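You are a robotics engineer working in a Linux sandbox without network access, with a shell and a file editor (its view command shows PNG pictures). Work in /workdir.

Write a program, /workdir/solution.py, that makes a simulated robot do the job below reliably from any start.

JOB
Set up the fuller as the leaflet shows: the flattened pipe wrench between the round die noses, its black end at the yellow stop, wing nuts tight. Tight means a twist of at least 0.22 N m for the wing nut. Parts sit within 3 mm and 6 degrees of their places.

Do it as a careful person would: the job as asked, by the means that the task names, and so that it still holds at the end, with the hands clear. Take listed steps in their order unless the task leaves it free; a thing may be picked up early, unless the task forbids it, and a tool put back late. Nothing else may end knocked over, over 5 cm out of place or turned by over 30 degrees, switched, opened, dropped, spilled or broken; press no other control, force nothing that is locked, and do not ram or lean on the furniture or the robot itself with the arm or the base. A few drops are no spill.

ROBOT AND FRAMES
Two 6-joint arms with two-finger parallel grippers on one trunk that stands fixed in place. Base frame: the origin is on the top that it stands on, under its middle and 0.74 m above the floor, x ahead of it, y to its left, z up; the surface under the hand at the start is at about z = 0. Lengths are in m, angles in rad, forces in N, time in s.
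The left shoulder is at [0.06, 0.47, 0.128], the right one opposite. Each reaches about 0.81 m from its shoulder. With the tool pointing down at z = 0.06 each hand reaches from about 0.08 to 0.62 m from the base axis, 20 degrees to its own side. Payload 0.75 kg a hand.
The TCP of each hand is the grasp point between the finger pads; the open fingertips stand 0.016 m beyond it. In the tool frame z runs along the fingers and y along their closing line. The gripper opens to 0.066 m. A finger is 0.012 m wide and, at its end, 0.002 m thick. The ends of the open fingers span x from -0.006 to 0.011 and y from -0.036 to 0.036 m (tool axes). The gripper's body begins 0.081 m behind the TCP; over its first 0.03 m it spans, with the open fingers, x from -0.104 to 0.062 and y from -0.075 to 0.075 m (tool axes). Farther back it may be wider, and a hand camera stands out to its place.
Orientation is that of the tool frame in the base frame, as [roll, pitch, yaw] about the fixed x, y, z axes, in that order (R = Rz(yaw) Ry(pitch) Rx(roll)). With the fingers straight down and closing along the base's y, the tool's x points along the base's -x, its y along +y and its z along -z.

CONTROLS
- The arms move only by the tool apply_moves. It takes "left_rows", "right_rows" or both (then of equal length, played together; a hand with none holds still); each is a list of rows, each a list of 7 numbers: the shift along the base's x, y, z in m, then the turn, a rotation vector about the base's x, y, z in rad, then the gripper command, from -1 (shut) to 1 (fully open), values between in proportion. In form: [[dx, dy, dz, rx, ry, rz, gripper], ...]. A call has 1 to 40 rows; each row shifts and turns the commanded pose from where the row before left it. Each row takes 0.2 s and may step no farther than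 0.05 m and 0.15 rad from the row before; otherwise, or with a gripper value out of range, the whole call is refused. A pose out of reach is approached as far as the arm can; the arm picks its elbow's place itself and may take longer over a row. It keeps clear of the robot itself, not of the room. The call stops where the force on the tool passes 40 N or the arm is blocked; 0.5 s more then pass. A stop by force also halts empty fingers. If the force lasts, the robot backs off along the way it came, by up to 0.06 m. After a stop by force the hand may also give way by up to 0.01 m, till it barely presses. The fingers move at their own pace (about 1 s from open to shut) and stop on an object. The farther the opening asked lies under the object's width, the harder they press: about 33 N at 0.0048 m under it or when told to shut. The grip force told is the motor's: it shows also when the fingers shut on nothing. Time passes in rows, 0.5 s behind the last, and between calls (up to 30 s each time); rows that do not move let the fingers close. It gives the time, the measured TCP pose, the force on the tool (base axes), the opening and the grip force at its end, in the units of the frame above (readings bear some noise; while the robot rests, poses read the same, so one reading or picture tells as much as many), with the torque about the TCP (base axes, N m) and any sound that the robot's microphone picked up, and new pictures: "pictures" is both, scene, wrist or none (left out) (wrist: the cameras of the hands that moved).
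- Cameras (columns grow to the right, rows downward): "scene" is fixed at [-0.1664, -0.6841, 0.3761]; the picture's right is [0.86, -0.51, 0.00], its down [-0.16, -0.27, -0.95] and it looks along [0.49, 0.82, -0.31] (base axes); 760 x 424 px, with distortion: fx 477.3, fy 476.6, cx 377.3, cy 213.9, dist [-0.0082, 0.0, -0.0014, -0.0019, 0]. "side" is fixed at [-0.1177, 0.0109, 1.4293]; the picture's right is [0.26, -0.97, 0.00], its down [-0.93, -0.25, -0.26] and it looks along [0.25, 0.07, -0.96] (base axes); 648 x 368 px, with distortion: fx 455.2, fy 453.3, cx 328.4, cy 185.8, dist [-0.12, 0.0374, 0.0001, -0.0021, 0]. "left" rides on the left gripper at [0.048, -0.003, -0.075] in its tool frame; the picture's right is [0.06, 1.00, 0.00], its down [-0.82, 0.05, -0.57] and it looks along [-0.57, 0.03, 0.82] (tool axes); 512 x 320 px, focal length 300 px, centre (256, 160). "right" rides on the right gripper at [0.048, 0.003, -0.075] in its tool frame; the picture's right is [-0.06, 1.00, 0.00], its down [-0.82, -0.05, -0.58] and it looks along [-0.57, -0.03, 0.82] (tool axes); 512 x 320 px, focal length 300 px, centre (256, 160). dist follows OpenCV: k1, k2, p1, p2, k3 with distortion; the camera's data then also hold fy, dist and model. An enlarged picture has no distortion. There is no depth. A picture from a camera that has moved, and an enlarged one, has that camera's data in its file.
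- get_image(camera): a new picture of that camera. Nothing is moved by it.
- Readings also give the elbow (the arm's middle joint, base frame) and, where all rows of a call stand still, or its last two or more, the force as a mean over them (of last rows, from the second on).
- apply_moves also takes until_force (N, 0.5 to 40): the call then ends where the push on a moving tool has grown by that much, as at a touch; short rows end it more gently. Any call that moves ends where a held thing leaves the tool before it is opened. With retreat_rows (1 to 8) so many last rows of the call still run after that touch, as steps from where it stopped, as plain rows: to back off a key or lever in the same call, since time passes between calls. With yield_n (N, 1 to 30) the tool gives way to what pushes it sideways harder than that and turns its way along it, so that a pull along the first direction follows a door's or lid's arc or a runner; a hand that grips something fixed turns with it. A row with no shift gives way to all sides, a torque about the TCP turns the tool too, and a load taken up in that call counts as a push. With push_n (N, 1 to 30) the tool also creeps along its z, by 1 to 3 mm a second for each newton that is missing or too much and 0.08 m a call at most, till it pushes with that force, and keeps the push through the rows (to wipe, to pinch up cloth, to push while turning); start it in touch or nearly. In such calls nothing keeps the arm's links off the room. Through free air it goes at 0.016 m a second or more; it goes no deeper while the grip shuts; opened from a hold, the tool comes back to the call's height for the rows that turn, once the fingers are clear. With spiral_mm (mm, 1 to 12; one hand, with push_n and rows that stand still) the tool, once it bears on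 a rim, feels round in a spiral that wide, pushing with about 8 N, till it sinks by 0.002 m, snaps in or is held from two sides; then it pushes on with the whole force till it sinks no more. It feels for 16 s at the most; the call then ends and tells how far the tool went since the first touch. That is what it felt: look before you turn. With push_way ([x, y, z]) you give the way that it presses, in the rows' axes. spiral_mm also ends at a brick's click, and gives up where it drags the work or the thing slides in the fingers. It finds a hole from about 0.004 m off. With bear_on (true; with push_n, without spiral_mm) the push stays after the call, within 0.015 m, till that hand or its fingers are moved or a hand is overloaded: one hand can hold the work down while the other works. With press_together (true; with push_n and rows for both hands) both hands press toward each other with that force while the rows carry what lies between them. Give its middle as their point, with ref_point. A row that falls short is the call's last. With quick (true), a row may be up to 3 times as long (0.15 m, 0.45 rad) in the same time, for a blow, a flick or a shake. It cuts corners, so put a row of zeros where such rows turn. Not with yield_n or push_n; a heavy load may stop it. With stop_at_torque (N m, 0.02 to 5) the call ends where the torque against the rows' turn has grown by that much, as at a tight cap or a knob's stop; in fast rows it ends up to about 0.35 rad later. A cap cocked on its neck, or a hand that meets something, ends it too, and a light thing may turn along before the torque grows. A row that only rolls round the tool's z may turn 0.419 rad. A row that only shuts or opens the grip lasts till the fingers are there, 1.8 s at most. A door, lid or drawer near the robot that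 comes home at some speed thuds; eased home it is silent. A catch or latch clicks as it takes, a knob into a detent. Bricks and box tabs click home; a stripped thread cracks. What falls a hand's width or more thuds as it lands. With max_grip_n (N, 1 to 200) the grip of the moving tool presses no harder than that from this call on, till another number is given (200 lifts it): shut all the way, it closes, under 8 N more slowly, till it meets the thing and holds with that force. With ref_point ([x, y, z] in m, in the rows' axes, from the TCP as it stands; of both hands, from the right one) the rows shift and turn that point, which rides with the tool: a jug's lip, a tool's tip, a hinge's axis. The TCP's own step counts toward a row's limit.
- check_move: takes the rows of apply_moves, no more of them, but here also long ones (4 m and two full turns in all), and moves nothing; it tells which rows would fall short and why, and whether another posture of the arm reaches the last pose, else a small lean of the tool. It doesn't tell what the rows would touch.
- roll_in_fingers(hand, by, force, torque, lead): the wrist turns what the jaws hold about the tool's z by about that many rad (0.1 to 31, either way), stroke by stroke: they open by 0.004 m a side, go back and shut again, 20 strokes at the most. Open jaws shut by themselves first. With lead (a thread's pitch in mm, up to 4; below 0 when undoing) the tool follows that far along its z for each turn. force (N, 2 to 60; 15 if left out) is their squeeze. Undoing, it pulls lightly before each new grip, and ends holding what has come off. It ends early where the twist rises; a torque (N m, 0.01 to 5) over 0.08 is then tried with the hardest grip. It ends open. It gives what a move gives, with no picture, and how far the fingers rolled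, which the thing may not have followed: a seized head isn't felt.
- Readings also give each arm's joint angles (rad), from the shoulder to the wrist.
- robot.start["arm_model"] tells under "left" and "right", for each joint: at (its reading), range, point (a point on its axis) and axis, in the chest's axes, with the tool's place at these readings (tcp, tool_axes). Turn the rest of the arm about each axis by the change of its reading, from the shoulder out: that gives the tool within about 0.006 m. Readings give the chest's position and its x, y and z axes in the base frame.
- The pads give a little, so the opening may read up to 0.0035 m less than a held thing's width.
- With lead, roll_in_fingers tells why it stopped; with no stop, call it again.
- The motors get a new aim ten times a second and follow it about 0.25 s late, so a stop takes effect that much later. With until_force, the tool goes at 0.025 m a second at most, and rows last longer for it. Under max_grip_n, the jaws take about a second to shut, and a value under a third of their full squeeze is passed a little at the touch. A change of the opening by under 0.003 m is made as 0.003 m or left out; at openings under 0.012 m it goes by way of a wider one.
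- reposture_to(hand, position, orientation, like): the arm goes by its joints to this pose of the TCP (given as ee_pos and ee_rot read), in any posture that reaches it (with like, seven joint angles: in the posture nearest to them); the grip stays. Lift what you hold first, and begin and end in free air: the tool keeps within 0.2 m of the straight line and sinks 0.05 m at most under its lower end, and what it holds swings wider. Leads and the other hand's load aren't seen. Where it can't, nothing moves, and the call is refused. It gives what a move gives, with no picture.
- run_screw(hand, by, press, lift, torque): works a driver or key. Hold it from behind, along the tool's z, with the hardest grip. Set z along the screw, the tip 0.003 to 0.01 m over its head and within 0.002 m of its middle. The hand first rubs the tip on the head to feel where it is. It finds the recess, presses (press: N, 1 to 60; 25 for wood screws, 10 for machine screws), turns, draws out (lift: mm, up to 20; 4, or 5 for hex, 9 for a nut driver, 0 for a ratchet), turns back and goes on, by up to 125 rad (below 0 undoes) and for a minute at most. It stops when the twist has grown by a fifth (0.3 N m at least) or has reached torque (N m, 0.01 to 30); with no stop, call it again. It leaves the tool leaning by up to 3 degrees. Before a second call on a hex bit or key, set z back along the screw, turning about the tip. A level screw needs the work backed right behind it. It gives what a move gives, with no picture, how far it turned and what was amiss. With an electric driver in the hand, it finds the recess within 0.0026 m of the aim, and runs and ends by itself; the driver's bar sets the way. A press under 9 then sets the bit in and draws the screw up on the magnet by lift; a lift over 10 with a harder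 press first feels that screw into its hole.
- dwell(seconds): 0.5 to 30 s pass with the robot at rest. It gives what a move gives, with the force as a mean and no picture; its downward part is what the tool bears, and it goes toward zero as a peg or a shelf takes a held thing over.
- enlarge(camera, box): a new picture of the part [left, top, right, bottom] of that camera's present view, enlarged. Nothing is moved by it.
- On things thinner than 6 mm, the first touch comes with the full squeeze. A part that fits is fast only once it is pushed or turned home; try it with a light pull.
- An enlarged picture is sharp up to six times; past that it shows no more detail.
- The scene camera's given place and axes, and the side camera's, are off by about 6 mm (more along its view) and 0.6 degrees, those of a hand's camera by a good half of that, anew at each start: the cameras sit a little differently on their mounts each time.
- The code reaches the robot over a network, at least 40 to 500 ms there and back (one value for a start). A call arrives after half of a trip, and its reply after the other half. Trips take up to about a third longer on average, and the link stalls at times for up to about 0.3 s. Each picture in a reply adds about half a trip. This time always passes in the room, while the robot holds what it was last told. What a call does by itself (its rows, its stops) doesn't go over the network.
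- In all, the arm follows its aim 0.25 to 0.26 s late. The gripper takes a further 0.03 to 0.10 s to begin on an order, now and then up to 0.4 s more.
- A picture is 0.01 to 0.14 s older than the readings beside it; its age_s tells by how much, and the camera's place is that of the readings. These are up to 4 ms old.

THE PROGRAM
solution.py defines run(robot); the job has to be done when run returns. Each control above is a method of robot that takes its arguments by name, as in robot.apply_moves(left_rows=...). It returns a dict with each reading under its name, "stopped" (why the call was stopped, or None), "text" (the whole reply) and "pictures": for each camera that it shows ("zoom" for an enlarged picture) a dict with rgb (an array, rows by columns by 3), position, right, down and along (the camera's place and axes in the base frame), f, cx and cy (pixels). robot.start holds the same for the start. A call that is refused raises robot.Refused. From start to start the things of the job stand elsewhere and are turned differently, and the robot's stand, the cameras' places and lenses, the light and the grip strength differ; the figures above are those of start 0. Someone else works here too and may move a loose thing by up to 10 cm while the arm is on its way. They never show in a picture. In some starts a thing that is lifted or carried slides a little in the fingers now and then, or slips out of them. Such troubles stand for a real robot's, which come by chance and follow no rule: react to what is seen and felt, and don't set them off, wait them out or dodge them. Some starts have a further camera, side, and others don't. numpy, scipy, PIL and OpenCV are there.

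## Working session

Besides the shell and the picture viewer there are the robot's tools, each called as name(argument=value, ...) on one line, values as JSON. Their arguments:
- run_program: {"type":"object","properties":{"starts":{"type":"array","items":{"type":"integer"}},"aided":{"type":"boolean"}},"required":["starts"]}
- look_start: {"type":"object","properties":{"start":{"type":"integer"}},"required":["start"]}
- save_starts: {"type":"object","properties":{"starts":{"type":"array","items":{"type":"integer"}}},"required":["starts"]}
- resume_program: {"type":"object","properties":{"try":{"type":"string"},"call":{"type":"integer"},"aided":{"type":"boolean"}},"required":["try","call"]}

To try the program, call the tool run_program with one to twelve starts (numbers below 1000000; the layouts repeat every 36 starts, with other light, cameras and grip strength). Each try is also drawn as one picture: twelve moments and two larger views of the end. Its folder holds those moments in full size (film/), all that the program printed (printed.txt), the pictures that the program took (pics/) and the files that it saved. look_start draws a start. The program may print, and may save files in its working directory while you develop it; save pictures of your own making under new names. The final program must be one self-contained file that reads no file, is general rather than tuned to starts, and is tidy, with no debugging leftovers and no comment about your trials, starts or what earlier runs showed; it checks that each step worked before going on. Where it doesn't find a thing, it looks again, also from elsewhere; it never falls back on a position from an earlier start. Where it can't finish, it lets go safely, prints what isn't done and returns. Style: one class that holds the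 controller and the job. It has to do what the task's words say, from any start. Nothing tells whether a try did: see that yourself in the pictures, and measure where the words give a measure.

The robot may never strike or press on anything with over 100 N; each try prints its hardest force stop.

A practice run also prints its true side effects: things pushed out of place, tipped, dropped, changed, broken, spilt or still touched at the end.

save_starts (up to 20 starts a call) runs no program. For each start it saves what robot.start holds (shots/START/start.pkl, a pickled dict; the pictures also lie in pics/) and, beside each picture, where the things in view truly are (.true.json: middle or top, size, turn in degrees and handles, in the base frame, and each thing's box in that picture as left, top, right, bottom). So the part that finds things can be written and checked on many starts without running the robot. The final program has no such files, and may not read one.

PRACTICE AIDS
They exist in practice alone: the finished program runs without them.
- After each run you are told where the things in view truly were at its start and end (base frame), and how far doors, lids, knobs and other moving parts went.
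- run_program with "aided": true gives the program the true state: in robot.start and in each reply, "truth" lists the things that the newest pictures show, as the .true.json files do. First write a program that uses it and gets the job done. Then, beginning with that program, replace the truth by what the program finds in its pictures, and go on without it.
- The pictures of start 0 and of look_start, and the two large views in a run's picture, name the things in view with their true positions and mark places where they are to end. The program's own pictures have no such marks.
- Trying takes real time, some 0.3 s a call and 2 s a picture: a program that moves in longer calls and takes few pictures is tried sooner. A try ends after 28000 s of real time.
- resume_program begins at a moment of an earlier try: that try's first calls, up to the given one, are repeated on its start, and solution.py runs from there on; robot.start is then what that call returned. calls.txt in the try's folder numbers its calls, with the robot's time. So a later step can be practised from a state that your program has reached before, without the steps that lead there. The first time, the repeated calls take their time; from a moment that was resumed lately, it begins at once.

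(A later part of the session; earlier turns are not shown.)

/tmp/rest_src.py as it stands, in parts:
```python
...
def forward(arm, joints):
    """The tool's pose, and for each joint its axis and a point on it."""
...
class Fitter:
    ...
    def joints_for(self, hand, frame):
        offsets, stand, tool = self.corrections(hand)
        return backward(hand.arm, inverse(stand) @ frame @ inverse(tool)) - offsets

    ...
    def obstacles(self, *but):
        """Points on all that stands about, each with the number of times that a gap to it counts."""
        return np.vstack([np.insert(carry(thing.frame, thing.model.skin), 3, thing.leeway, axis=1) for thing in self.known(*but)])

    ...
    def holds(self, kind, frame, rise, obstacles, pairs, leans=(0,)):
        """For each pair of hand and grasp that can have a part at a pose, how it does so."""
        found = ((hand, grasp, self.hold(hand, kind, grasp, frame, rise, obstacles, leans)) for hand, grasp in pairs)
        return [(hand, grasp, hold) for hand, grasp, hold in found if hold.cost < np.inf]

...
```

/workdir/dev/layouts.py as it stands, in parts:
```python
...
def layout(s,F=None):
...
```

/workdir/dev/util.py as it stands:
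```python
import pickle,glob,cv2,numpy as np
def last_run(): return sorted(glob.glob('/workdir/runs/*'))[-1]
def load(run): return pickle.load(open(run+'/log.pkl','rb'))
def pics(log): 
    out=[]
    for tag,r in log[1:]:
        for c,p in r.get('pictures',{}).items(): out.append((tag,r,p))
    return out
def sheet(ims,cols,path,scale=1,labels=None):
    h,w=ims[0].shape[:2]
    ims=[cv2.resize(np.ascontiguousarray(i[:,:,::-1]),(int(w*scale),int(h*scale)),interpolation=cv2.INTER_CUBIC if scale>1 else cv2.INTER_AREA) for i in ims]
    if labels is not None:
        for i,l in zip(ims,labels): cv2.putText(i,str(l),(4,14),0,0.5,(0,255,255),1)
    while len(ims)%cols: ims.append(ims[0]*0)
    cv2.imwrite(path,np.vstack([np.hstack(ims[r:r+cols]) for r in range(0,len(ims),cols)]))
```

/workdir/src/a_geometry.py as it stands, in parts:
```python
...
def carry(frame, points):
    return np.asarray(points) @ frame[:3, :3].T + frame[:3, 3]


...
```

```bash
cd /workdir && cat src/c_vision.py dev/hooks.py dev/build.py dev/layouts.py dev/t_plan.py
```

```text
# ---------------------------------------------------------------- pictures

# Each paint against the table's colour: mean and spread of warmth, greenness and lightness (logarithms).
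PAINTS = {BLUE: ((-0.68, -0.06, -0.47), (0.11, 0.04, 0.3)), YELLOW: ((0.4, 0.15, -0.25), (0.14, 0.06, 0.3)),
          GREEN: ((-0.32, 0.16, -0.5), (0.1, 0.06, 0.3)), RED: ((0.18, -0.29, -0.47), (0.15, 0.08, 0.3)),
          BRASS: ((0.34, 0.085, -0.3), (0.11, 0.055, 0.35)), BLACK: ((-0.31, -0.06, -0.68), (0.1, 0.04, 0.2)),
          STEEL: ((-0.29, -0.04, -0.18), (0.1, 0.035, 0.25)), WOOD: ((0.11, -0.035, -0.38), (0.06, 0.03, 0.2)),
          PAPER: ((-0.3, -0.03, 0.25), (0.08, 0.035, 0.2))}
# The warmth and greenness that all paints fade to in the shade.
HAZE = (-0.35, -0.05)


def camera_of(picture):
    u, _, v = np.linalg.svd(np.c_[picture["right"], picture["down"], picture["along"]])
    return pose(picture["position"], u @ v)


def project(view, points):
    """Pixels of points that are given in the camera's frame."""
    return points[..., :2] / np.maximum(points[..., 2:], 0.005) * view.focal + view.centre


def rays(view, pixels):
    return np.c_[(pixels - view.centre) / view.focal, np.ones(len(pixels))] @ view.frame[:3, :3].T


def on_level(view, pixels, height):
    """Where the pixels' rays meet a level plane."""
    ways = rays(view, pixels)
    return view.frame[:3, 3] + ways * (height - view.frame[2, 3]) / np.minimum(ways[:, 2:], -0.02)


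def sample(image, pixels):
    flat = pixels.reshape(-1, 2).astype(np.float32)
    padded = np.pad(flat, ((0, 1024 - len(flat) % 1024), (0, 0))).reshape(-1, 1024, 2)
    values = cv2.remap(image, padded, None, cv2.INTER_LINEAR).reshape(-1, *image.shape[2:])
    return values[:len(flat)].reshape(*pixels.shape[:-1], *image.shape[2:])


def finger_points(points, side, width):
    return (points + Y * width / 2) * (1, side, 1)


def make_view(picture, frame, mount, width, table):
    """A hand camera's picture, prepared for fitting. Mount is the camera's pose in the tool frame."""
    rgb = cv2.GaussianBlur(picture["rgb"].astype(np.float32), (0, 0), 0.8) / np.float32(table)
    view = Record(rgb=rgb, focal=picture["f"], centre=np.array([picture["cx"], picture["cy"]]) - 0.5, frame=frame, blurred={})
    free = np.ones(rgb.shape[:2], np.uint8)
    for side, points in itertools.product(BOTH, FINGER):
        pixels = project(view, carry(inverse(mount), finger_points(points, side, width)))
        cv2.fillConvexPoly(free, cv2.convexHull(pixels.round().astype(np.int32)), 0)
    view.free = cv2.erode(free, np.ones((5, 5), np.uint8), borderValue=0).astype(np.float32)
    red, green, blue = np.moveaxis(np.log(rgb + 0.01), 2, 0)
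    hues, lightness, view.likeness = (red - blue, green - (red + blue) / 2), (red + green + blue) / 3, {}
    for paint, (mean, spread) in PAINTS.items():
        lighter = lightness - mean[2]
        misses = [(hue - own - 0.7 * (own - haze) * np.minimum(lighter, 0)) / sigma for hue, own, haze, sigma in zip(hues, mean, HAZE, spread)]
        view.likeness[paint] = 1 / (1 + (sum(miss ** 2 for miss in misses + [lighter / spread[2]]) / 4) ** 3)
    return view


def likeness(view, pixels, paints):
    """How well the picture matches each row's paint at that row's pixels."""
    result = np.zeros(pixels.shape[:-1], np.float32)
    for paint in np.unique(paints).astype(int):
        result[paints == paint] = sample(view.likeness[paint], pixels[paints == paint])
    return result


def unhidden(view, model, frame, points, others):
    """Which of a model's points the view shows, with the fingers, the model itself and other things in the way."""
    seen = carry(inverse(view.frame) @ frame, points)
    shown = (seen[:, 2] > 0.02) & (sample(view.free, project(view, seen)) > 0.99)
    for other, place in [(model, frame)] + list(others):
        into = inverse(place)
        shown[shown] = ~hidden(other.solids, carry(into @ frame, points[shown]), carry(into, view.frame[:3, 3]))
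    return shown


def outline(view, model, frame, others=()):
    """The edge samples that a view shows: their points and pixels, outward normals in the picture, and paints."""
    edges = model.edges
    to_eye = carry(inverse(frame), view.frame[:3, 3]) - edges[:, :3]
    first, second = (to_eye * edges[:, 6:9]).sum(axis=1) > 0, (to_eye * edges[:, 9:12]).sum(axis=1) > 0
    keep = np.where(model.smooth, first != second, first | second)
    keep[keep] = unhidden(view, model, frame, edges[keep, :3], others)
    edges, into = edges[keep], inverse(view.frame) @ frame
    pixels, ahead, outside = (project(view, carry(into, edges[:, :3] + 1e-4 * way))
                              for way in (0, edges[:, 3:6], edges[:, 6:9] + edges[:, 9:12]))
    normals = unit(ahead - pixels)[:, ::-1] * (1, -1)
    normals *= np.where((normals * (outside - pixels)).sum(axis=1, keepdims=True) < 0, -1, 1)
    weights = np.clip(np.linalg.norm(ahead - pixels, axis=1) * model.spacing / 1e-4 / 4, 0.05, 1)
    return Record(points=edges[:, :3], pixels=pixels, normals=normals, paints=edges[:, 12], rim=(first != second)[keep], weights=weights)


def seek(view, line, reach):
    """For each edge sample, the offset (px) along its normal to the likeliest edge in the picture, and the trust in it."""
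    steps = np.arange(-reach - 2, reach + 2.01, 0.5)
    pixels = line.pixels[:, None] + steps[:, None] * line.normals[:, None]
    along = line.normals[:, None, ::-1] * (1, -1)
    profile = sum(sample(view.rgb, pixels + shift * along) for shift in (-1.5, 0, 1.5)) / 3
    slope = np.linalg.norm(profile[:, 2:] - profile[:, :-2], axis=2)
    before, peak, after = slope[:, 2:-4], slope[:, 3:-3], slope[:, 4:-2]
    painted = likeness(view, pixels, line.paints)
    inner, outer = painted[:, :-8], painted[:, 8:]
    match = np.where(line.rim[:, None], inner * (1 - 0.6 * outer), 0.7 * np.maximum(inner, outer))
    trust = peak ** 2 / (peak ** 2 + 0.02 ** 2) * (0.2 + 0.8 * match) * (peak >= before) * (peak > after)
    trust *= sample(view.free, pixels[:, 4:-4]) > 0.99
    best = (trust * np.exp(-0.5 * (steps[4:-4] / (0.6 * reach)) ** 2)).argmax(axis=1)
    rows = np.arange(len(best))
    before, peak, after = before[rows, best], peak[rows, best], after[rows, best]
    return steps[4:-4][best] + 0.25 * (before - after) / np.minimum(before - 2 * peak + after, -1e-9), trust[rows, best]


def pull(view, points, normals, pivot):
    """How far (px) points move along their normals for each part of a step of their thing about the pivot."""
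    seen = carry(inverse(view.frame), points)
    slope = (np.c_[normals, -(normals * seen[:, :2]).sum(axis=1) / seen[:, 2]] * view.focal / seen[:, 2:]) @ view.frame[:3, :3].T
    return np.c_[slope, np.cross(points - pivot, slope)]


def spread_of(*sigmas):
    """The information matrix of independent errors."""
    return np.diag(1 / np.hstack(sigmas) ** 2)


def fit(view, model, frame, expected, prior, reaches=(6, 4, 3, 2, 2), others=()):
    """Pull a model from a first pose onto a view's edges, held by the prior to the pose that is expected."""
    seen, support, count = np.zeros((6, 6)), 0.0, 0.0
    for reach in reaches:
        line = outline(view, model, frame, others)
        count = line.weights.sum()
        if count < 3:
            return Record(frame=frame, seen=np.zeros((6, 6)), support=0.0, count=count)
        offsets, trust = seek(view, line, reach)
        slopes = pull(view, carry(frame, line.points), line.normals, frame[:3, 3])
        noise = 1.0 + 0.25 * reach
        step = np.zeros(6)
        for scale in (0.6 * reach, 0.35 * reach, 0.3 * reach):
            misses = offsets - slopes @ step
            weights = line.weights * trust / (1 + (misses / scale) ** 2) ** 2 / noise ** 2
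            seen = slopes.T @ (slopes * weights[:, None])
            step = np.linalg.solve(seen + prior, slopes.T @ (weights * offsets) + prior @ gap(frame, expected))
        frame = nudged(frame, step)
        support = (line.weights * trust * np.exp(-0.5 * (misses / 0.9) ** 2)).sum() / count
    return Record(frame=frame, seen=seen, support=support, count=count)


def coverage(view, model, frame, others=()):
    """The share of a model's shown faces that have their paint, and the share of its front that is shown."""
    to_eye = unit(carry(inverse(frame), view.frame[:3, 3]) - model.faces[:, :3])
    facing = (to_eye * model.faces[:, 3:6]).sum(axis=1)
    faces, facing = model.faces[facing > 0], facing[facing > 0]
    shown = unhidden(view, model, frame, faces[:, :3], others)
    if not shown.any():
        return 0.0, 0.0
    pixels = project(view, carry(inverse(view.frame) @ frame, faces[shown, :3]))
    return np.average(likeness(view, pixels, faces[shown, 6]), weights=facing[shown]), facing[shown].sum() / facing.sum()


def slide(view, model, frame, reach, others=(), count=1):
    """Scores and poses, best first, that lay the model on the picture when it is shifted across it by up to reach px."""
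    line = outline(view, model, frame, others)
    line = Record(**{name: values[::len(line.pixels) // 120 + 1] for name, values in vars(line).items()})
    if len(line.pixels) < 6:
        return []
    level = int(np.clip(np.log2(reach / 6), 0, 3))
    step = 1.25 * 2 ** level
    offsets = step * np.arange(-(reach // step), reach // step + 1)
    shifts = np.dstack(np.meshgrid(offsets, offsets))
    pixels = line.pixels[:, None, None] + shifts
    normals = line.normals[:, None, None] * max(step, 1.6)
    if level not in view.blurred:
        view.blurred[level] = cv2.GaussianBlur(view.rgb, (0, 0), 0.35 * step)
    contrast = np.linalg.norm(np.subtract(*sample(view.blurred[level], np.array([pixels + 0.7 * normals, pixels - 0.7 * normals]))), axis=-1)
    inner, outer = likeness(view, pixels - normals, line.paints), likeness(view, pixels + normals, line.paints)
    match = np.where(line.rim[:, None, None], inner * (1 - 0.6 * outer), 0.7 * np.maximum(inner, outer))
    free = sample(view.free, pixels) * line.weights[:, None, None]
    scores = (free * contrast / (contrast + 0.06) * (0.2 + 0.8 * match)).sum(axis=0) / (free.sum(axis=0) + 0.3 * line.weights.sum())
    peaks = np.flatnonzero(scores >= cv2.dilate(scores, np.ones((5, 5))))
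    depth = carry(inverse(view.frame) @ frame, line.points)[:, 2].mean()
    return [(scores.flat[peak], nudged(frame, view.frame[:3, :2] @ shifts.reshape(-1, 2)[peak] * depth / view.focal))
            for peak in peaks[np.argsort(-scores.ravel()[peaks])[:count]]]


def refit(view, model, expected, firm, loose, others, guesses=()):
    """The model fitted where it is expected under the firm prior; or round there under the loose one, if that fits clearly better."""
    stayed = fit(view, model, expected, expected, firm, (5, 3, 2, 2), others)
    starts = [expected, *guesses] + [frame for _, frame in slide(view, model, expected, 30, others, 2)]
    moved = max((fit(view, model, start, expected, loose, (12, 8, 5, 3, 2, 2), others) for start in starts), key=lambda one: one.support)
    stayed.note = moved.note = "%.2f %.2f%s" % (stayed.support, moved.support, " SLID" * bool(moved.support > stayed.support + 0.08))  # dev
    return moved if moved.support > stayed.support + 0.08 else stayed


def patches(view, paint, others):
    """The middle and the area (px) of each patch of a paint that none of the known things accounts for."""
    mask = ((view.likeness[paint] > 0.5) & (view.free > 0.5)).astype(np.uint8)
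    for model, frame in others:
        for piece in model.solids:
            seen = carry(inverse(view.frame) @ frame, piece.points)
            if seen[:, 2].max() > 0.05:
                corners = cv2.convexHull(np.clip(project(view, seen), -9e3, 9e3).round().astype(np.int32))
                cv2.fillConvexPoly(mask, corners, 0)
                cv2.polylines(mask, [corners], True, 0, 5)
    mask = cv2.morphologyEx(cv2.morphologyEx(mask, cv2.MORPH_CLOSE, np.ones((3, 3))), cv2.MORPH_OPEN, np.ones((3, 3)))
    _, _, stats, middles = cv2.connectedComponentsWithStats(mask)
    return list(zip(middles[1:], stats[1:, cv2.CC_STAT_AREA]))


def table_colour(pictures):
    pixels = np.vstack([picture["rgb"][:80:2, ::2].reshape(-1, 3) for picture in pictures]).astype(float) + 1
    warmth = np.log(pixels[:, 0] / pixels[:, 2])
    counts, bounds = np.histogram(warmth, np.arange(-0.1, 0.9, 0.01))
    commonest = bounds[np.convolve(counts, np.ones(9), "same").argmax()]
    return np.median(pixels[abs(warmth - commonest) < 0.08], axis=0)


def find_leaflet(views):
    """The pose at which the leaflet's front covers the most paper, and has the least just outside its rim."""
    across, up = (grid.ravel() for grid in np.meshgrid(np.linspace(-1.1, 1.1, 12), np.linspace(-0.1, 1.1, 8)))
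    foot, top = np.array(LEAFLET_PROFILE[:2]) * MM
    points = np.c_[foot[0] + up * (top[0] - foot[0]), across * LEAFLET_HALF_WIDTH * MM, up * top[1]]
    inside = (abs(across) < 1) & (up > 0) & (up < 1)
    best, spans = np.array([0.62, 0.0, 0.0]), np.array([0.21, 0.35, 35 * DEG])
    for _ in range(3):
        trials = best + spans * np.array(list(itertools.product(np.linspace(-1, 1, 11), repeat=3)))
        placed = np.array([carry(pose((x, y, 0), turn(Z * yaw)), points) for x, y, yaw in trials])
        scores = np.zeros(len(trials))
        for view in views:
            pixels = project(view, carry(inverse(view.frame), placed))
            paper = sample(cv2.blur(cv2.dilate(view.likeness[PAPER], np.ones((5, 5))), (13, 13)), pixels)
            scores += (sample(view.free, pixels) * np.where(inside, paper - 0.4, -0.7 * paper)).sum(axis=1)
        best, spans = trials[scores.argmax()], spans / 3.5
    return pose((*best[:2], 0), turn(Z * best[2])) if scores.max() > 5 else None


def fit_mount(pictures, mount, width):
    """The camera's true pose in the tool frame, from the outline of the open fingers in its pictures."""
    grey = cv2.GaussianBlur(np.mean([picture["rgb"].mean(axis=2) for picture in pictures], axis=0).astype(np.float32), (0, 0), 0.7)
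    view = Record(focal=pictures[0]["f"], centre=np.array([pictures[0]["cx"], pictures[0]["cy"]]) - 0.5, frame=np.eye(4))
    shares = np.linspace(0.1, 0.9, 12)[:, None]
    lines = [(side, finger_points(a + shares * (b - a), side, width)) for side in BOTH for a, b in FINGER_LINES]
    points, prior = np.vstack([line for _, line in lines]), spread_of([4 * MM] * 3, [0.3 * DEG] * 3)
    tool = inverse(mount)
    for reach in (36, 30, 20, 12, 8, 4, 3, 2):
        pixels = project(view, carry(tool, points))
        ends = pixels.reshape(len(lines), -1, 2)
        normals = np.repeat(unit(ends[:, -1] - ends[:, 0])[:, ::-1] * (1, -1) * [[side] for side, _ in lines], len(shares), axis=0)
        steps = np.arange(-reach, reach + 0.01, 0.25)
        places = pixels[:, None] + steps[:, None] * normals[:, None]
        profile, inside = sample(grey, places), sample(np.ones_like(grey), places) > 0.99
        rise = np.log((profile[:, 6:] + 1) / (profile[:, :-6] + 1)) * inside[:, 6:] * inside[:, :-6]
        rise = rise if reach > 4 else rise * (profile[:, 6:] + profile[:, :-6])
        offsets, found = steps[3:-3][rise.argmax(axis=1)], rise.max(axis=1) > 0.3 * np.median(rise.max(axis=1))
        slopes, step = pull(view, carry(tool, points), normals, np.zeros(3)), np.zeros(6)
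        about_camera = np.r_[np.zeros(3), gap(tool, inverse(mount))[3:]]
        about_camera[:3] = (inverse(mount) @ inverse(tool))[:3, 3]
        for scale in (1.0, 0.4, 0.2, 0.1):
            weights = found / (1 + ((offsets - slopes @ step) / (scale * reach + 0.2)) ** 2) ** 2
            step = np.linalg.solve(slopes.T @ (slopes * weights[:, None]) + prior, slopes.T @ (weights * offsets) + prior @ about_camera)
        tool = pose(step[:3], turn(step[3:])) @ tool
    return inverse(tool)


# ---- development hooks
import pickle, traceback, time, os
np.set_printoptions(linewidth=200, suppress=True, precision=1)
class Recorder:
    def __init__(self, robot):
        self.r, self.start, self.Refused, self.n = robot, robot.start, robot.Refused, 0
        self.log = [("start", {}, self.bare(robot.start))]
    def bare(self, reply):
        return {k: ({c: {a: b for a, b in p.items() if a != "rgb"} for c, p in v.items()} if k == "pictures" else v) for k, v in reply.items()}
    def __getattr__(self, name):
        def call(**kw):
            self.n += 1
            if self.n > globals().get("MAX_CALLS", 800) or self.log[-1][2].get("t", 0) - self.start["t"] > globals().get("MAX_TIME", 1500):
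                print("DEV LIMIT"); raise KeyboardInterrupt
            reply = getattr(self.r, name)(**kw)
            self.log.append((name, kw, self.bare(reply)))
            return reply
        return call
def _trace(self, *words):
    with open("trace.txt", "a") as f:
        print("%d %.0fs" % (getattr(self.robot, "n", 0), self.now["t"]), *(("%.2f" % w) if isinstance(w, (float, np.floating)) else w for w in words), file=f)
def _snap(self, view, label, model, frame, others, score, step):
    self.trace("  " + label, float(score), step * 1e3)
    im = np.clip(255 * (np.clip(view.rgb, 0, 9) * np.array([.72, .6, .44])) ** 0.7, 0, 255).astype(np.uint8)[:, :, ::-1].copy()
    for u in outline(view, model, frame, others).pixels:
        cv2.circle(im, (int(u[0] * 16), int(u[1] * 16)), 8, (255, 0, 255), -1, cv2.LINE_AA, 4)
    cv2.putText(im, "%d %s %.2f" % (self.robot.n, label, score), (4, 312), 0, 0.55, (0, 255, 255), 1)
    cv2.imwrite("s%04d_%s.jpg" % (self.robot.n, label.replace(" ", "_")), im, [1, 88])
def _checkpoint(self, label):
    self.trace("CHECKPOINT", label)
    pickle.dump({k: v for k, v in vars(self).items() if k not in ("robot", "views", "now")}, open("c%04d.pkl" % self.robot.n, "wb"))
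GL = []
import copy, sys
STATES = {}
_look = Fitter.look
def _look2(F, hand):
    v = _look(F, hand)
    STATES[F.robot.n] = dict(errors=F.errors.copy(), doubt=F.doubt.copy(), things=[{k: copy.copy(x) for k, x in vars(t).items() if k in ('frame', 'floor', 'seat', 'leeway', 'tight', 'last')} for t in F.things],
        hands=[dict(grasp=h.grasp, held=h.held and [p is h.held for p in F.parts].index(True), pinch=getattr(h, 'pinch', 0), roll_play=getattr(h, 'roll_play', 1), joints=h.joints, opening=h.opening) for h in F.hands],
        by=sys._getframe(1).f_code.co_name)
    return v
Fitter.look = _look2
Fitter.glide_log = lambda self, hand, stations, aims, touching: GL.append((hand.name, stations[0], stations[-2], stations[-1], hand.slack.copy(), aims[0], aims[-1], hand.joints, touching, hand.held and hand.held.name, len(aims)))
Fitter.trace, Fitter.snap, Fitter.checkpoint = _trace, _snap, _checkpoint
def resumed(rec):
    F = Fitter.__new__(Fitter); vars(F).update(pickle.load(open(RESUME, "rb"))); F.robot, F.now = rec, rec.start
    return F
def run(robot):
    rec = Recorder(robot); F = resumed(rec) if "RESUME" in globals() else Fitter(rec); t0 = time.process_time()
    try:
        EXPERIMENT(F) if "EXPERIMENT" in globals() else F.work()
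    except KeyboardInterrupt:
        pass
    except Exception:
        F.trace(traceback.format_exc()); print("CRASH", traceback.format_exc()[-300:])
    F.trace("END cpu", time.process_time() - t0)
    pickle.dump(GL, open("glides.pkl", "wb")); pickle.dump(STATES, open("states.pkl", "wb"))
    pickle.dump(rec.log, open("log.pkl", "wb"))
import glob,sys,re
src=''.join(open(f).read() for f in sorted(glob.glob('/workdir/src/*.py')))
if 'final' in sys.argv:
    src=''.join(l for l in src.splitlines(True) if not l.rstrip().endswith('# dev'))
else:
    src+=open('/workdir/dev/hooks.py').read()
    for extra in sys.argv[1:]: src+='\n'+open(extra).read()
compile(src,'solution.py','exec'); open('/workdir/solution.py','w').write(src); print(len(src.splitlines()),'lines')
exec(open('/workdir/dev/v.py').read())
import json
NM={'guide':'guide','stock rest':'rest','wrench':'wrench','sleeve':'sleeve','wing nut':'nut','short die':'short','long die':'long'}
def truth_of(s):
    T={}
    for f in glob.glob(f'/workdir/shots/{s}/pics/*.true.json'):
        d=json.load(open(f)); d=d if isinstance(d,list) else d.get('things',d.get('truth'))
        for t in d: T[(t['name'],round(t['centre'][0],2),round(t['centre'][1],2))]=t
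    return truth_frames({'truth':list(T.values())})
def layout(s,F=None):
    st=pickle.load(open(f'/workdir/shots/{s}/start.pkl','rb')); F=Fitter(Record(start=st)); TR=truth_of(s); used=set()
    for p in F.parts:
        for i,(n,T) in enumerate(TR):
            if n==NM[p.name] and i not in used: p.frame=T; used.add(i); break
    D=dict(TR)
    if 'short' not in D and 'long' in D: D['short']=pose(D['long'][:3,3]+[-.07,.08,0]); D['rack']=pose(D['long'][:3,3]*[1,1,0]+[-.035,.04,0])
    if 'rack' not in D: return None
    F.rack.frame=D['rack']; F.base.frame=pose(D['short'][:3,3]*[1,1,0]+[.031,.28,0]); F.leaflet.frame=D.get('leaflet')
    for p in F.parts:
        if p.name in RACK_SLOTS: p.frame=F.rack.frame@RACK_SLOTS[p.name]; p.floor=0.004
    F.trace=F.snap=lambda *a:None
    return F
if __name__=='__main__':
  for s in range(36):
    F=layout(s)
    if F is None: print(s,'no rack'); continue
    out=[]
    for p in F.parts:
        if p.frame is None: out.append(p.name+' unseen'); continue
        c=carry(p.frame,[0.025*(p.name=='wrench'),0,0]); side=np.sign(c[1]); d=c[:2]-(.06,.47*side); r=length(d); w=np.degrees(np.arctan2(-side*d[1],d[0]))
        yaw=np.degrees(np.arctan2(p.frame[1,0],p.frame[0,0])-np.arctan2(d[1],d[0]))
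        if r<0.215 or w>74: out.append('%s r%.0f w%.0f%s'%(p.name,r*1e3,w,' rel%.0f'%((yaw+180)%360-180) if p.name in('wrench','guide') else ''))
    print(s,'B',(F.base.frame[:2,3]*1e3).round().astype(int).tolist(),'; '.join(out))
exec(open('/workdir/dev/v.py').read())
import json
NM={'guide':'guide','stock rest':'rest','wrench':'wrench','sleeve':'sleeve','wing nut':'nut','short die':'short','long die':'long'}
def truth_of(s):
    T={}
    for f in glob.glob(f'/workdir/shots/{s}/pics/*.true.json'):
        d=json.load(open(f)); d=d if isinstance(d,list) else d.get('things',d.get('truth'))
        for t in d: T[(t['name'],round(t['centre'][0],2),round(t['centre'][1],2))]=t
    return truth_frames({'truth':list(T.values())})
F0=None
for s in sys.argv[1:]:
    st=pickle.load(open(f'/workdir/shots/{s}/start.pkl','rb')); F=Fitter(Record(start=st)); TR=truth_of(s); t0=time.time()
    used=set()
    for p in F.parts:
        for i,(n,T) in enumerate(TR):
            if n==NM[p.name] and i not in used: p.frame=T; used.add(i); break
    D=dict(TR)
    if 'short' not in D and 'long' in D: D['short']=pose(D['long'][:3,3]+[-.07,.08,0]); D['rack']=pose(D['long'][:3,3]*[1,1,0]+[-.035,.04,0])
    if 'rack' not in D: print(s,'no rack'); continue
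    F.rack.frame=D['rack']; F.base.frame=pose(D['short'][:3,3]*[1,1,0]+[.031,.28,0]); F.leaflet.frame=D.get('leaflet')
    for p in F.parts:
        if p.name in RACK_SLOTS: p.frame=F.rack.frame@RACK_SLOTS[p.name]
    out=[]
    for name,kind in F.kinds.items():
        goals=list(kind.goals); parts=[p for p in F.parts if p.name==name and p.frame is not None]
        if len(parts)<len(goals): out.append(name[:5]+':unseen')
        n=0
        while parts and n<6:
            n+=1
            L=[(leg,p,i) for p in parts for i,g in enumerate(goals) for leg in F.plan(p,g,True)]
            if not L: out.append(name[:5]+':NONE'); break
            leg,p,i=min(L,key=lambda x:x[0].cost); p.frame=leg.end.frame
            tl=np.degrees(np.arccos(-(leg.start.frame@leg.grasp.frame)[2,2].clip(-1,1)))
            if leg.cost>(2.5 if leg.goal is not None else 0): out.append('%s:%s%s%.0f/%.0f(%.1f)'%(name[:5]+(' lean%d'%leg.start.lean if leg.start.lean else ''),leg.hand.name[0],'>' if leg.goal is not None else '~',tl,leg.grasp.width*1e3,leg.cost))
            if leg.goal is not None: goals.pop(i); parts=[q for q in parts if q is not p]; p.leeway=3
    print(s,'%.0fs'%(time.time()-t0),' '.join(out),flush=True)
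```

```bash
cd /workdir && cat dev/slips.py && python3 dev/slips.py '02*' | cut -c1-220 | tail -40; cat dev/v.py
```

```text
exec(open('/workdir/dev/v.py').read())
import re,os
np.set_printoptions(linewidth=220,suppress=True,precision=3)
for d in sorted(glob.glob('/workdir/runs/'+sys.argv[1])):
    if not os.path.exists(d+'/trace.txt'): continue
    L=load(d); T=open(d+'/trace.txt').read().splitlines(); ngrip=0
    for i,l in enumerate(T):
        m=re.match(r'(\d+) (\d+)s grip (.*?) \[',l)
        if m: grip=m; ngrip+=1
        if 'left the tool' in l or ('slipped out' in l and not any('left the tool' in x for x in T[i-3:i])):
            n=int(l.split()[0]); name,kw,r=L[n]; h=[k[:-5] for k in kw if k.endswith('_rows')][0]; g=L[int(grip[1])][2]
            print(d[-11:],n,'grip#',ngrip,grip[3],'calls after grip',n-int(grip[1]),'dt %.1f'%(r['t']-g['t']),(r['stopped'] or '')[:18],'of',len(kw[h+'_rows']),'moved',np.array(r[h+'_ee_pos'])-g[h+'_ee_pos'],[x for x in r['text'].splitlines() if 'sound' in x.lower() or 'heard' in x.lower()])
/021_start0 160 grip# 5 sleeve calls after grip 2 dt 2.6 stopped in row 1 ( of 1 moved [-0.001  0.001  0.026] []
/021_start1 108 grip# 3 wrench calls after grip 4 dt 8.4 stopped in row 14  of 31 moved [ 0.009 -0.068  0.317] ['heard: thud, thud']
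/021_start2 125 grip# 4 wrench calls after grip 4 dt 7.6 stopped in row 16  of 20 moved [-0.051 -0.354  0.109] []
021_start20 233 grip# 6 guide calls after grip 1 dt 2.9 stopped in row 5 ( of 5 moved [ 0.001 -0.001  0.027] []
/021_start5 109 grip# 3 wrench calls after grip 4 dt 8.3 stopped in row 20  of 40 moved [ 0.043 -0.151  0.229] ['heard: thud']
024_start37 79 grip# 2 stock rest calls after grip 4 dt 4.9 stopped in row 5 ( of 27 moved [-0.     0.001  0.124] []
024_start37 219 grip# 7 sleeve calls after grip 1 dt 2.0 stopped in row 5 ( of 5 moved [-0.     0.     0.027] []
024_start40 41 grip# 1 short die calls after grip 1 dt 2.3 stopped in row 5 ( of 5 moved [ 0.    -0.     0.027] []
024_start41 261 grip# 8 wing nut calls after grip 1 dt 2.0 stopped in row 5 ( of 5 moved [ 0.    -0.     0.025] []
024_start41 290 grip# 9 wing nut calls after grip 1 dt 2.4 stopped in row 5 ( of 5 moved [-0.     0.001  0.03 ] []
024_start41 578 grip# 13 long die calls after grip 4 dt 4.4 stopped in row 4 ( of 17 moved [0.003 0.004 0.089] []
import sys,time; sys.path.insert(0,'/workdir/dev')
from util import *
for f in('a_geometry','b_models','c_vision'): exec(compile(open(f'/workdir/src/{f}.py').read(),f,'exec'))
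def tool_of(r,h): return pose(r[h+'_ee_pos'],Rotation.from_euler('xyz',r[h+'_ee_rot']).as_matrix())
def hand_pics(L,h): return [(tag,r,r['pictures'][h] if h in r['pictures'] else r['pictures']['zoom']) for tag,r in L[1:] if h in r.get('pictures',{}) or ('zoom' in r.get('pictures',{}) and r.get('hand')==h and tag[0]=='Z')]
def draw(view,items,sc=1,others=()):
    im=np.clip(255*(np.clip(view.rgb,0,9)*np.array([.72,.6,.44]))**0.8,0,255).astype(np.uint8); im=cv2.resize(im,None,fx=sc,fy=sc,interpolation=cv2.INTER_CUBIC)
    for m,T in items:
        for u in (outline(view,m,T,others).pixels+.5)*sc-.5: cv2.circle(im,(int(u[0]*16),int(u[1]*16)),8,(255,0,255),-1,cv2.LINE_AA,4)
    return im
def setup(L,h):
    P=[x for x in hand_pics(L,h) if x[2]['f']<301 and x[1][h+'_width']>0.064]
    m0=inverse(tool_of(P[0][1],h))@camera_of(P[0][2]); m=fit_mount([p for _,_,p in P[:6]],m0,0.066)
    px=np.vstack([p['rgb'][:90:3,::3].reshape(-1,3) for _,_,p in P[:9]]).astype(float); k=(px[:,0]>px[:,2]*1.08)
    return m0,m,table_colour([p for _,_,p in P[:9]])
_src=''.join(open(f).read() for f in sorted(glob.glob('/workdir/src/[d-y]*.py'))); open('/tmp/rest_src.py','w').write(_src); exec(compile(_src,'/tmp/rest_src.py','exec'))
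def truth_frames(st):
    out=[]
    for t in st['truth']:
        n=t['name']; k={'die guide':('guide',90),'stock rest':('rest',90),'flattened pipe wrench':('wrench',-90),'spacer sleeve':('sleeve',0),'wing nut':('nut',0),'short round-nosed die':('short',90),'long round-nosed die':('long',90),'leaflet':('leaflet',90)}.get(n)
        if k is None: continue
        T=pose([*t['centre'][:2],0.004 if k[0] in('short','long') else 0],turn(Z*(t['yaw']+k[1])*DEG))
        if k[0]=='wrench': T=T@pose([0,-0.011,0])
        out.append((k[0],T))
        if k[0]=='short': out.append(('rack',pose([t['centre'][0]+.035,t['centre'][1]-.04,0])))
    return out
def calibrated(d):
    L=load(d); st=L[0][1]; F=Fitter(Record(start=st)); V=[]
    t=[t for t in st['truth'] if t['name'].startswith('short round')][0]['centre']; F.base.frame=pose([t[0]+.031,t[1]+.28,0])
    for hand in F.hands:
        m0,hand.mount,hand.table=setup(L,hand.name)
        for tag,r,p in hand_pics(L,hand.name):
            V.append(F.view(hand,p,backward(hand.arm,tool_of(r,hand.name)),r[hand.name+'_width'])); V[-1].tag=tag
    for rnd in(0,1):
        F.doubt=np.diag(ALL_ERRORS**2); n=0
        for v in V:
            F.forget(v.hand,9); v.frame=F.tool(v.hand,v.joints)@v.hand.mount
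            if coverage(v,F.base.model,F.base.frame)[1]>.3 and (rnd or v.tag=='survey'): n+=F.anchor(v,reach=0 if rnd else 45)
    for v in V: F.forget(v.hand,9); v.frame=F.tool(v.hand,v.joints)@v.hand.mount
    return F,V,truth_frames(st)
def pic_at(d,n,h=None):
    """The picture of call n of a run, and its reply."""
    d=d if d.startswith('/') else '/workdir/runs/'+d
    L=load(d); r=L[n][2]; h=h or [c for c in r['pictures']][0]
    k=sum(h in x[2].get('pictures',{}) for x in L[:n]); p=dict(r['pictures'][h])
    p['rgb']=cv2.imread(sorted(glob.glob('%s/pics/*_%s.png'%(d,h)))[k])[:,:,::-1]
    return h,p,r
def state_at(d,n):
    d=d if d.startswith('/') else '/workdir/runs/'+d
    c=[c for c in sorted(glob.glob(d+'/c*.pkl')) if int(c[-8:-4])<=n][-1]
    F=Fitter.__new__(Fitter); vars(F).update(pickle.load(open(c,'rb'))); return F
def view_at(d,n,F=None):
    F=F or state_at(d,n); h,p,r=pic_at(d,n); hand=[x for x in F.hands if x.name==h][0]; F.now=r
    hand.joints=backward(hand.arm,tool_of(r,h)); v=F.view(hand,p,hand.joints,r[h+'_width']); v.raw=p['rgb']; return F,v
_C={}
def exact(d,n):
    """The state and the view at the look of call n."""
    import copy
    d=d if d.startswith('/') else '/workdir/runs/'+d
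    if d not in _C: _C.clear(); _C[d]=(pickle.load(open(d+'/states.pkl','rb')),state_at(d,9999),load(d),{h:sorted(glob.glob('%s/pics/*_%s.png'%(d,h))) for h in('left','right')})
    S,F,L,files=_C[d]; s=copy.deepcopy(S[n]); F.errors,F.doubt=s['errors'],s['doubt']; F.snap=F.trace=lambda *a:None
    for t,x in zip(F.things,s['things']): vars(t).update(x)
    for h,x in zip(F.hands,s['hands']): vars(h).update(x); h.held=None if x['held'] is None else F.parts[x['held']]
    r=F.now=L[n][2]; h=list(r['pictures'])[0]; hand=F.hands[h=='right']; p=dict(r['pictures'][h])
    p['rgb']=cv2.imread(files[h][sum(h in x[2].get('pictures',{}) for x in L[:n])])[:,:,::-1]
    v=F.view(hand,p,hand.joints,r[h+'_width']); v.raw=p['rgb']; v.by=s['by']; return F,v
def looks(d): return {n:s['by'] for n,s in pickle.load(open('/workdir/runs/'+d+'/states.pkl','rb')).items()}
```

```bash
cd /workdir && cat > /tmp/lev.py <<'E'
__name__='x'
exec(open('/workdir/dev/layouts.py').read())
def lever(F,hand,tool,load):
    points = forward(hand.arm, F.joints_for(hand, tool))[2]
    return np.linalg.norm((np.vstack([points[[2, 4]], load]) - points[1])[:, :2], axis=1).sum()
for s in range(36):
    F=layout(s)
    if F is None: continue
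    out=[]
    for name in ('wrench','guide'):
        p=[q for q in F.parts if q.name==name][0]
        if p.frame is None: continue
        kind=p.kind; ob=F.obstacles(p); pairs=[(h,g) for h in F.hands for g in kind.grasps]
        for fr,rise in ((p.frame,.025),(F.base.frame@kind.goals[0],kind.entry+.012)):
            H=F.holds(kind,fr,rise,ob,pairs)
            H.sort(key=lambda h:h[2].cost+h[1].cost+h[1].fitting)
            out.append(name[0]+' '+' '.join('%.1f/%.2f'%(h[2].cost+h[1].cost+h[1].fitting,lever(F,h[0],h[2].frame@h[2].grip,carry(h[2].frame,kind.model.middle))) for h in H[:2]))
    print(s,' | '.join(out))
E
python3 /tmp/lev.py
```

```text
0 w 0.3/0.53 0.4/0.52 | w 0.0/0.90 0.1/0.93 | g 0.0/0.54 0.1/0.57 | g 0.0/1.02 0.1/1.07
1 w 2.6/0.52 2.7/0.45 | w 0.0/1.12 0.1/1.14 | g 0.0/0.84 0.1/0.90 | g 0.0/1.21 0.1/1.32
2 w 0.3/0.70 0.4/0.69 | w 0.3/1.07 0.3/1.04 | g 0.0/0.73 0.1/0.79 | g 0.0/1.16 0.1/1.20
3 w  | w 0.0/1.12 0.1/1.14 | g 0.0/0.82 0.1/0.79 | g 0.0/1.21 0.1/1.32
4 w 0.7/0.92 0.9/0.92 | w 0.0/1.15 0.0/1.30 | g 0.0/1.12 0.1/1.17 | g 0.0/1.26 0.1/1.22
5 w 0.3/0.46 0.4/0.45 | w 0.0/1.12 0.1/1.15 | g 0.0/1.09 0.1/1.10 | g 0.0/1.21 0.1/1.32
6 w 0.3/0.86 0.5/0.93 | w 0.0/1.17 0.0/1.28 | g 0.0/0.65 0.1/0.70 | g 0.0/1.28 0.1/1.25
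7 w 0.5/0.44 0.7/0.41 | w 0.0/1.04 0.1/1.07 | g 0.0/0.97 0.1/1.03 | g 0.0/1.16 0.1/1.20
8 w 10.7/0.44 11.5/0.50 | w 0.0/1.02 0.1/1.05 | g 0.0/0.98 0.1/1.04 | g 0.0/1.14 0.1/1.18
9 w 0.3/0.58 0.3/0.57 | w 0.0/1.17 0.0/1.28 | g 0.1/0.95 0.2/0.94 | g 0.0/1.28 0.1/1.25
10 w 0.3/0.51 0.3/0.50 | w 0.0/0.97 0.1/0.97 | g 0.0/0.63 0.1/0.65 | g 0.0/1.06 0.1/1.10
11 w 7.1/0.38 7.2/0.36 | w 0.0/1.15 0.0/1.30 | g 0.0/0.68 0.1/0.74 | g 0.0/1.26 0.1/1.22
12 w 0.5/0.71 0.5/0.71 | w 0.0/1.04 0.1/1.07 | g 0.1/1.38 0.2/1.34 | g 0.0/1.16 0.1/1.20
13 w 0.3/0.48 0.5/0.55 | w 0.0/1.17 0.0/1.28 | g 0.1/1.02 0.3/1.04 | g 0.0/1.28 0.1/1.25
14 w 0.3/0.89 0.4/0.88 | w 0.0/1.02 0.1/1.06 | g 0.0/0.53 0.1/0.56 | g 0.0/1.14 0.1/1.18
15 w 0.3/0.42 0.5/0.48 | w 0.0/1.02 0.1/1.05 | g 0.0/0.94 0.1/0.93 | g 0.0/1.14 0.1/1.18
16 w 0.3/0.85 0.5/0.92 | w 0.0/1.10 0.1/1.13 | g 2.6/0.41 2.7/0.41 | g 0.0/1.19 0.1/1.22
17 w 0.3/0.70 0.5/0.76 | w 0.0/0.90 0.1/0.93 | g 0.2/0.55 0.3/0.54 | g 0.0/1.02 0.1/1.07
18 w 3.2/0.52 3.7/0.45 | w 0.0/1.12 0.1/1.15 | g 0.0/0.93 0.1/0.98 | g 0.0/1.21 0.1/1.32
19 w 0.3/0.46 0.5/0.53 | w 0.0/1.15 0.0/1.30 | g 0.1/1.08 0.2/1.13 | g 0.0/1.26 0.1/1.22
20 w 0.5/0.45 0.6/0.41 | w 0.0/1.15 0.0/1.30 | g 0.0/1.11 0.1/1.15 | g 0.0/1.26 0.1/1.22
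21 w 0.5/0.40 0.6/0.40 | w 0.0/1.12 0.1/1.15 | g 3.1/0.81 3.5/0.83 | g 0.0/1.21 0.1/1.32
22 w 0.3/0.54 0.5/0.61 | w 0.0/1.15 0.0/1.30 | g 0.0/0.87 0.1/0.92 | g 0.0/1.26 0.1/1.22
23 w 0.3/0.68 0.5/0.74 | w 0.0/0.97 0.1/0.97 | g 0.5/0.78 0.6/0.77 | g 0.0/1.06 0.1/1.10
24 w 0.3/0.61 0.5/0.68 | w 0.0/1.15 0.0/1.30 | g 0.0/0.78 0.1/0.76 | g 0.0/1.26 0.1/1.22
25 w 0.3/0.58 0.5/0.64 | w 0.0/1.15 0.0/1.30 | g 0.0/0.69 0.1/0.75 | g 0.0/1.26 0.1/1.22
26 w 0.3/0.57 0.5/0.63 | w 0.0/1.15 0.0/1.30 | g 0.0/0.96 0.1/0.98 | g 0.0/1.26 0.1/1.22
27 w 2.8/0.49 3.0/0.43 | w 0.0/1.12 0.1/1.15 | g 0.0/0.99 0.1/0.99 | g 0.0/1.21 0.1/1.32
28 w 2.6/0.53 2.9/0.46 | w 0.0/1.15 0.0/1.30 | g 0.0/0.92 0.1/0.98 | g 0.0/1.26 0.1/1.22
29 w 0.3/0.49 0.3/0.48 | w 0.0/1.15 0.0/1.30 | g 0.1/0.93 0.1/0.93 | g 0.0/1.26 0.1/1.22
30 w 0.3/0.87 0.3/0.86 | w 0.0/0.97 0.1/0.97 | g 4.5/0.57 4.8/0.62 | g 0.0/1.06 0.1/1.10
31 w 0.3/0.40 0.3/0.40 | w 0.0/1.15 0.0/1.30 | g 0.0/1.01 0.1/1.06 | g 0.0/1.26 0.1/1.22
32 w 0.3/0.52 0.5/0.59 | w 0.0/1.15 0.0/1.30 | g 0.0/0.89 0.1/0.95 | g 0.0/1.26 0.1/1.22
33 w 0.3/0.61 0.4/0.60 | w 0.0/1.15 0.0/1.30 | g 0.0/1.15 0.1/1.18 | g 0.0/1.26 0.1/1.22
34 w 0.3/0.42 0.5/0.46 | w 0.0/1.15 0.0/1.30 | g 0.0/0.83 0.1/0.90 | g 0.0/1.26 0.1/1.22
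35 w 0.3/0.75 0.3/0.75 | w 0.0/1.15 0.0/1.30 | g 0.1/0.40 0.2/0.48 | g 0.0/1.26 0.1/1.22
```

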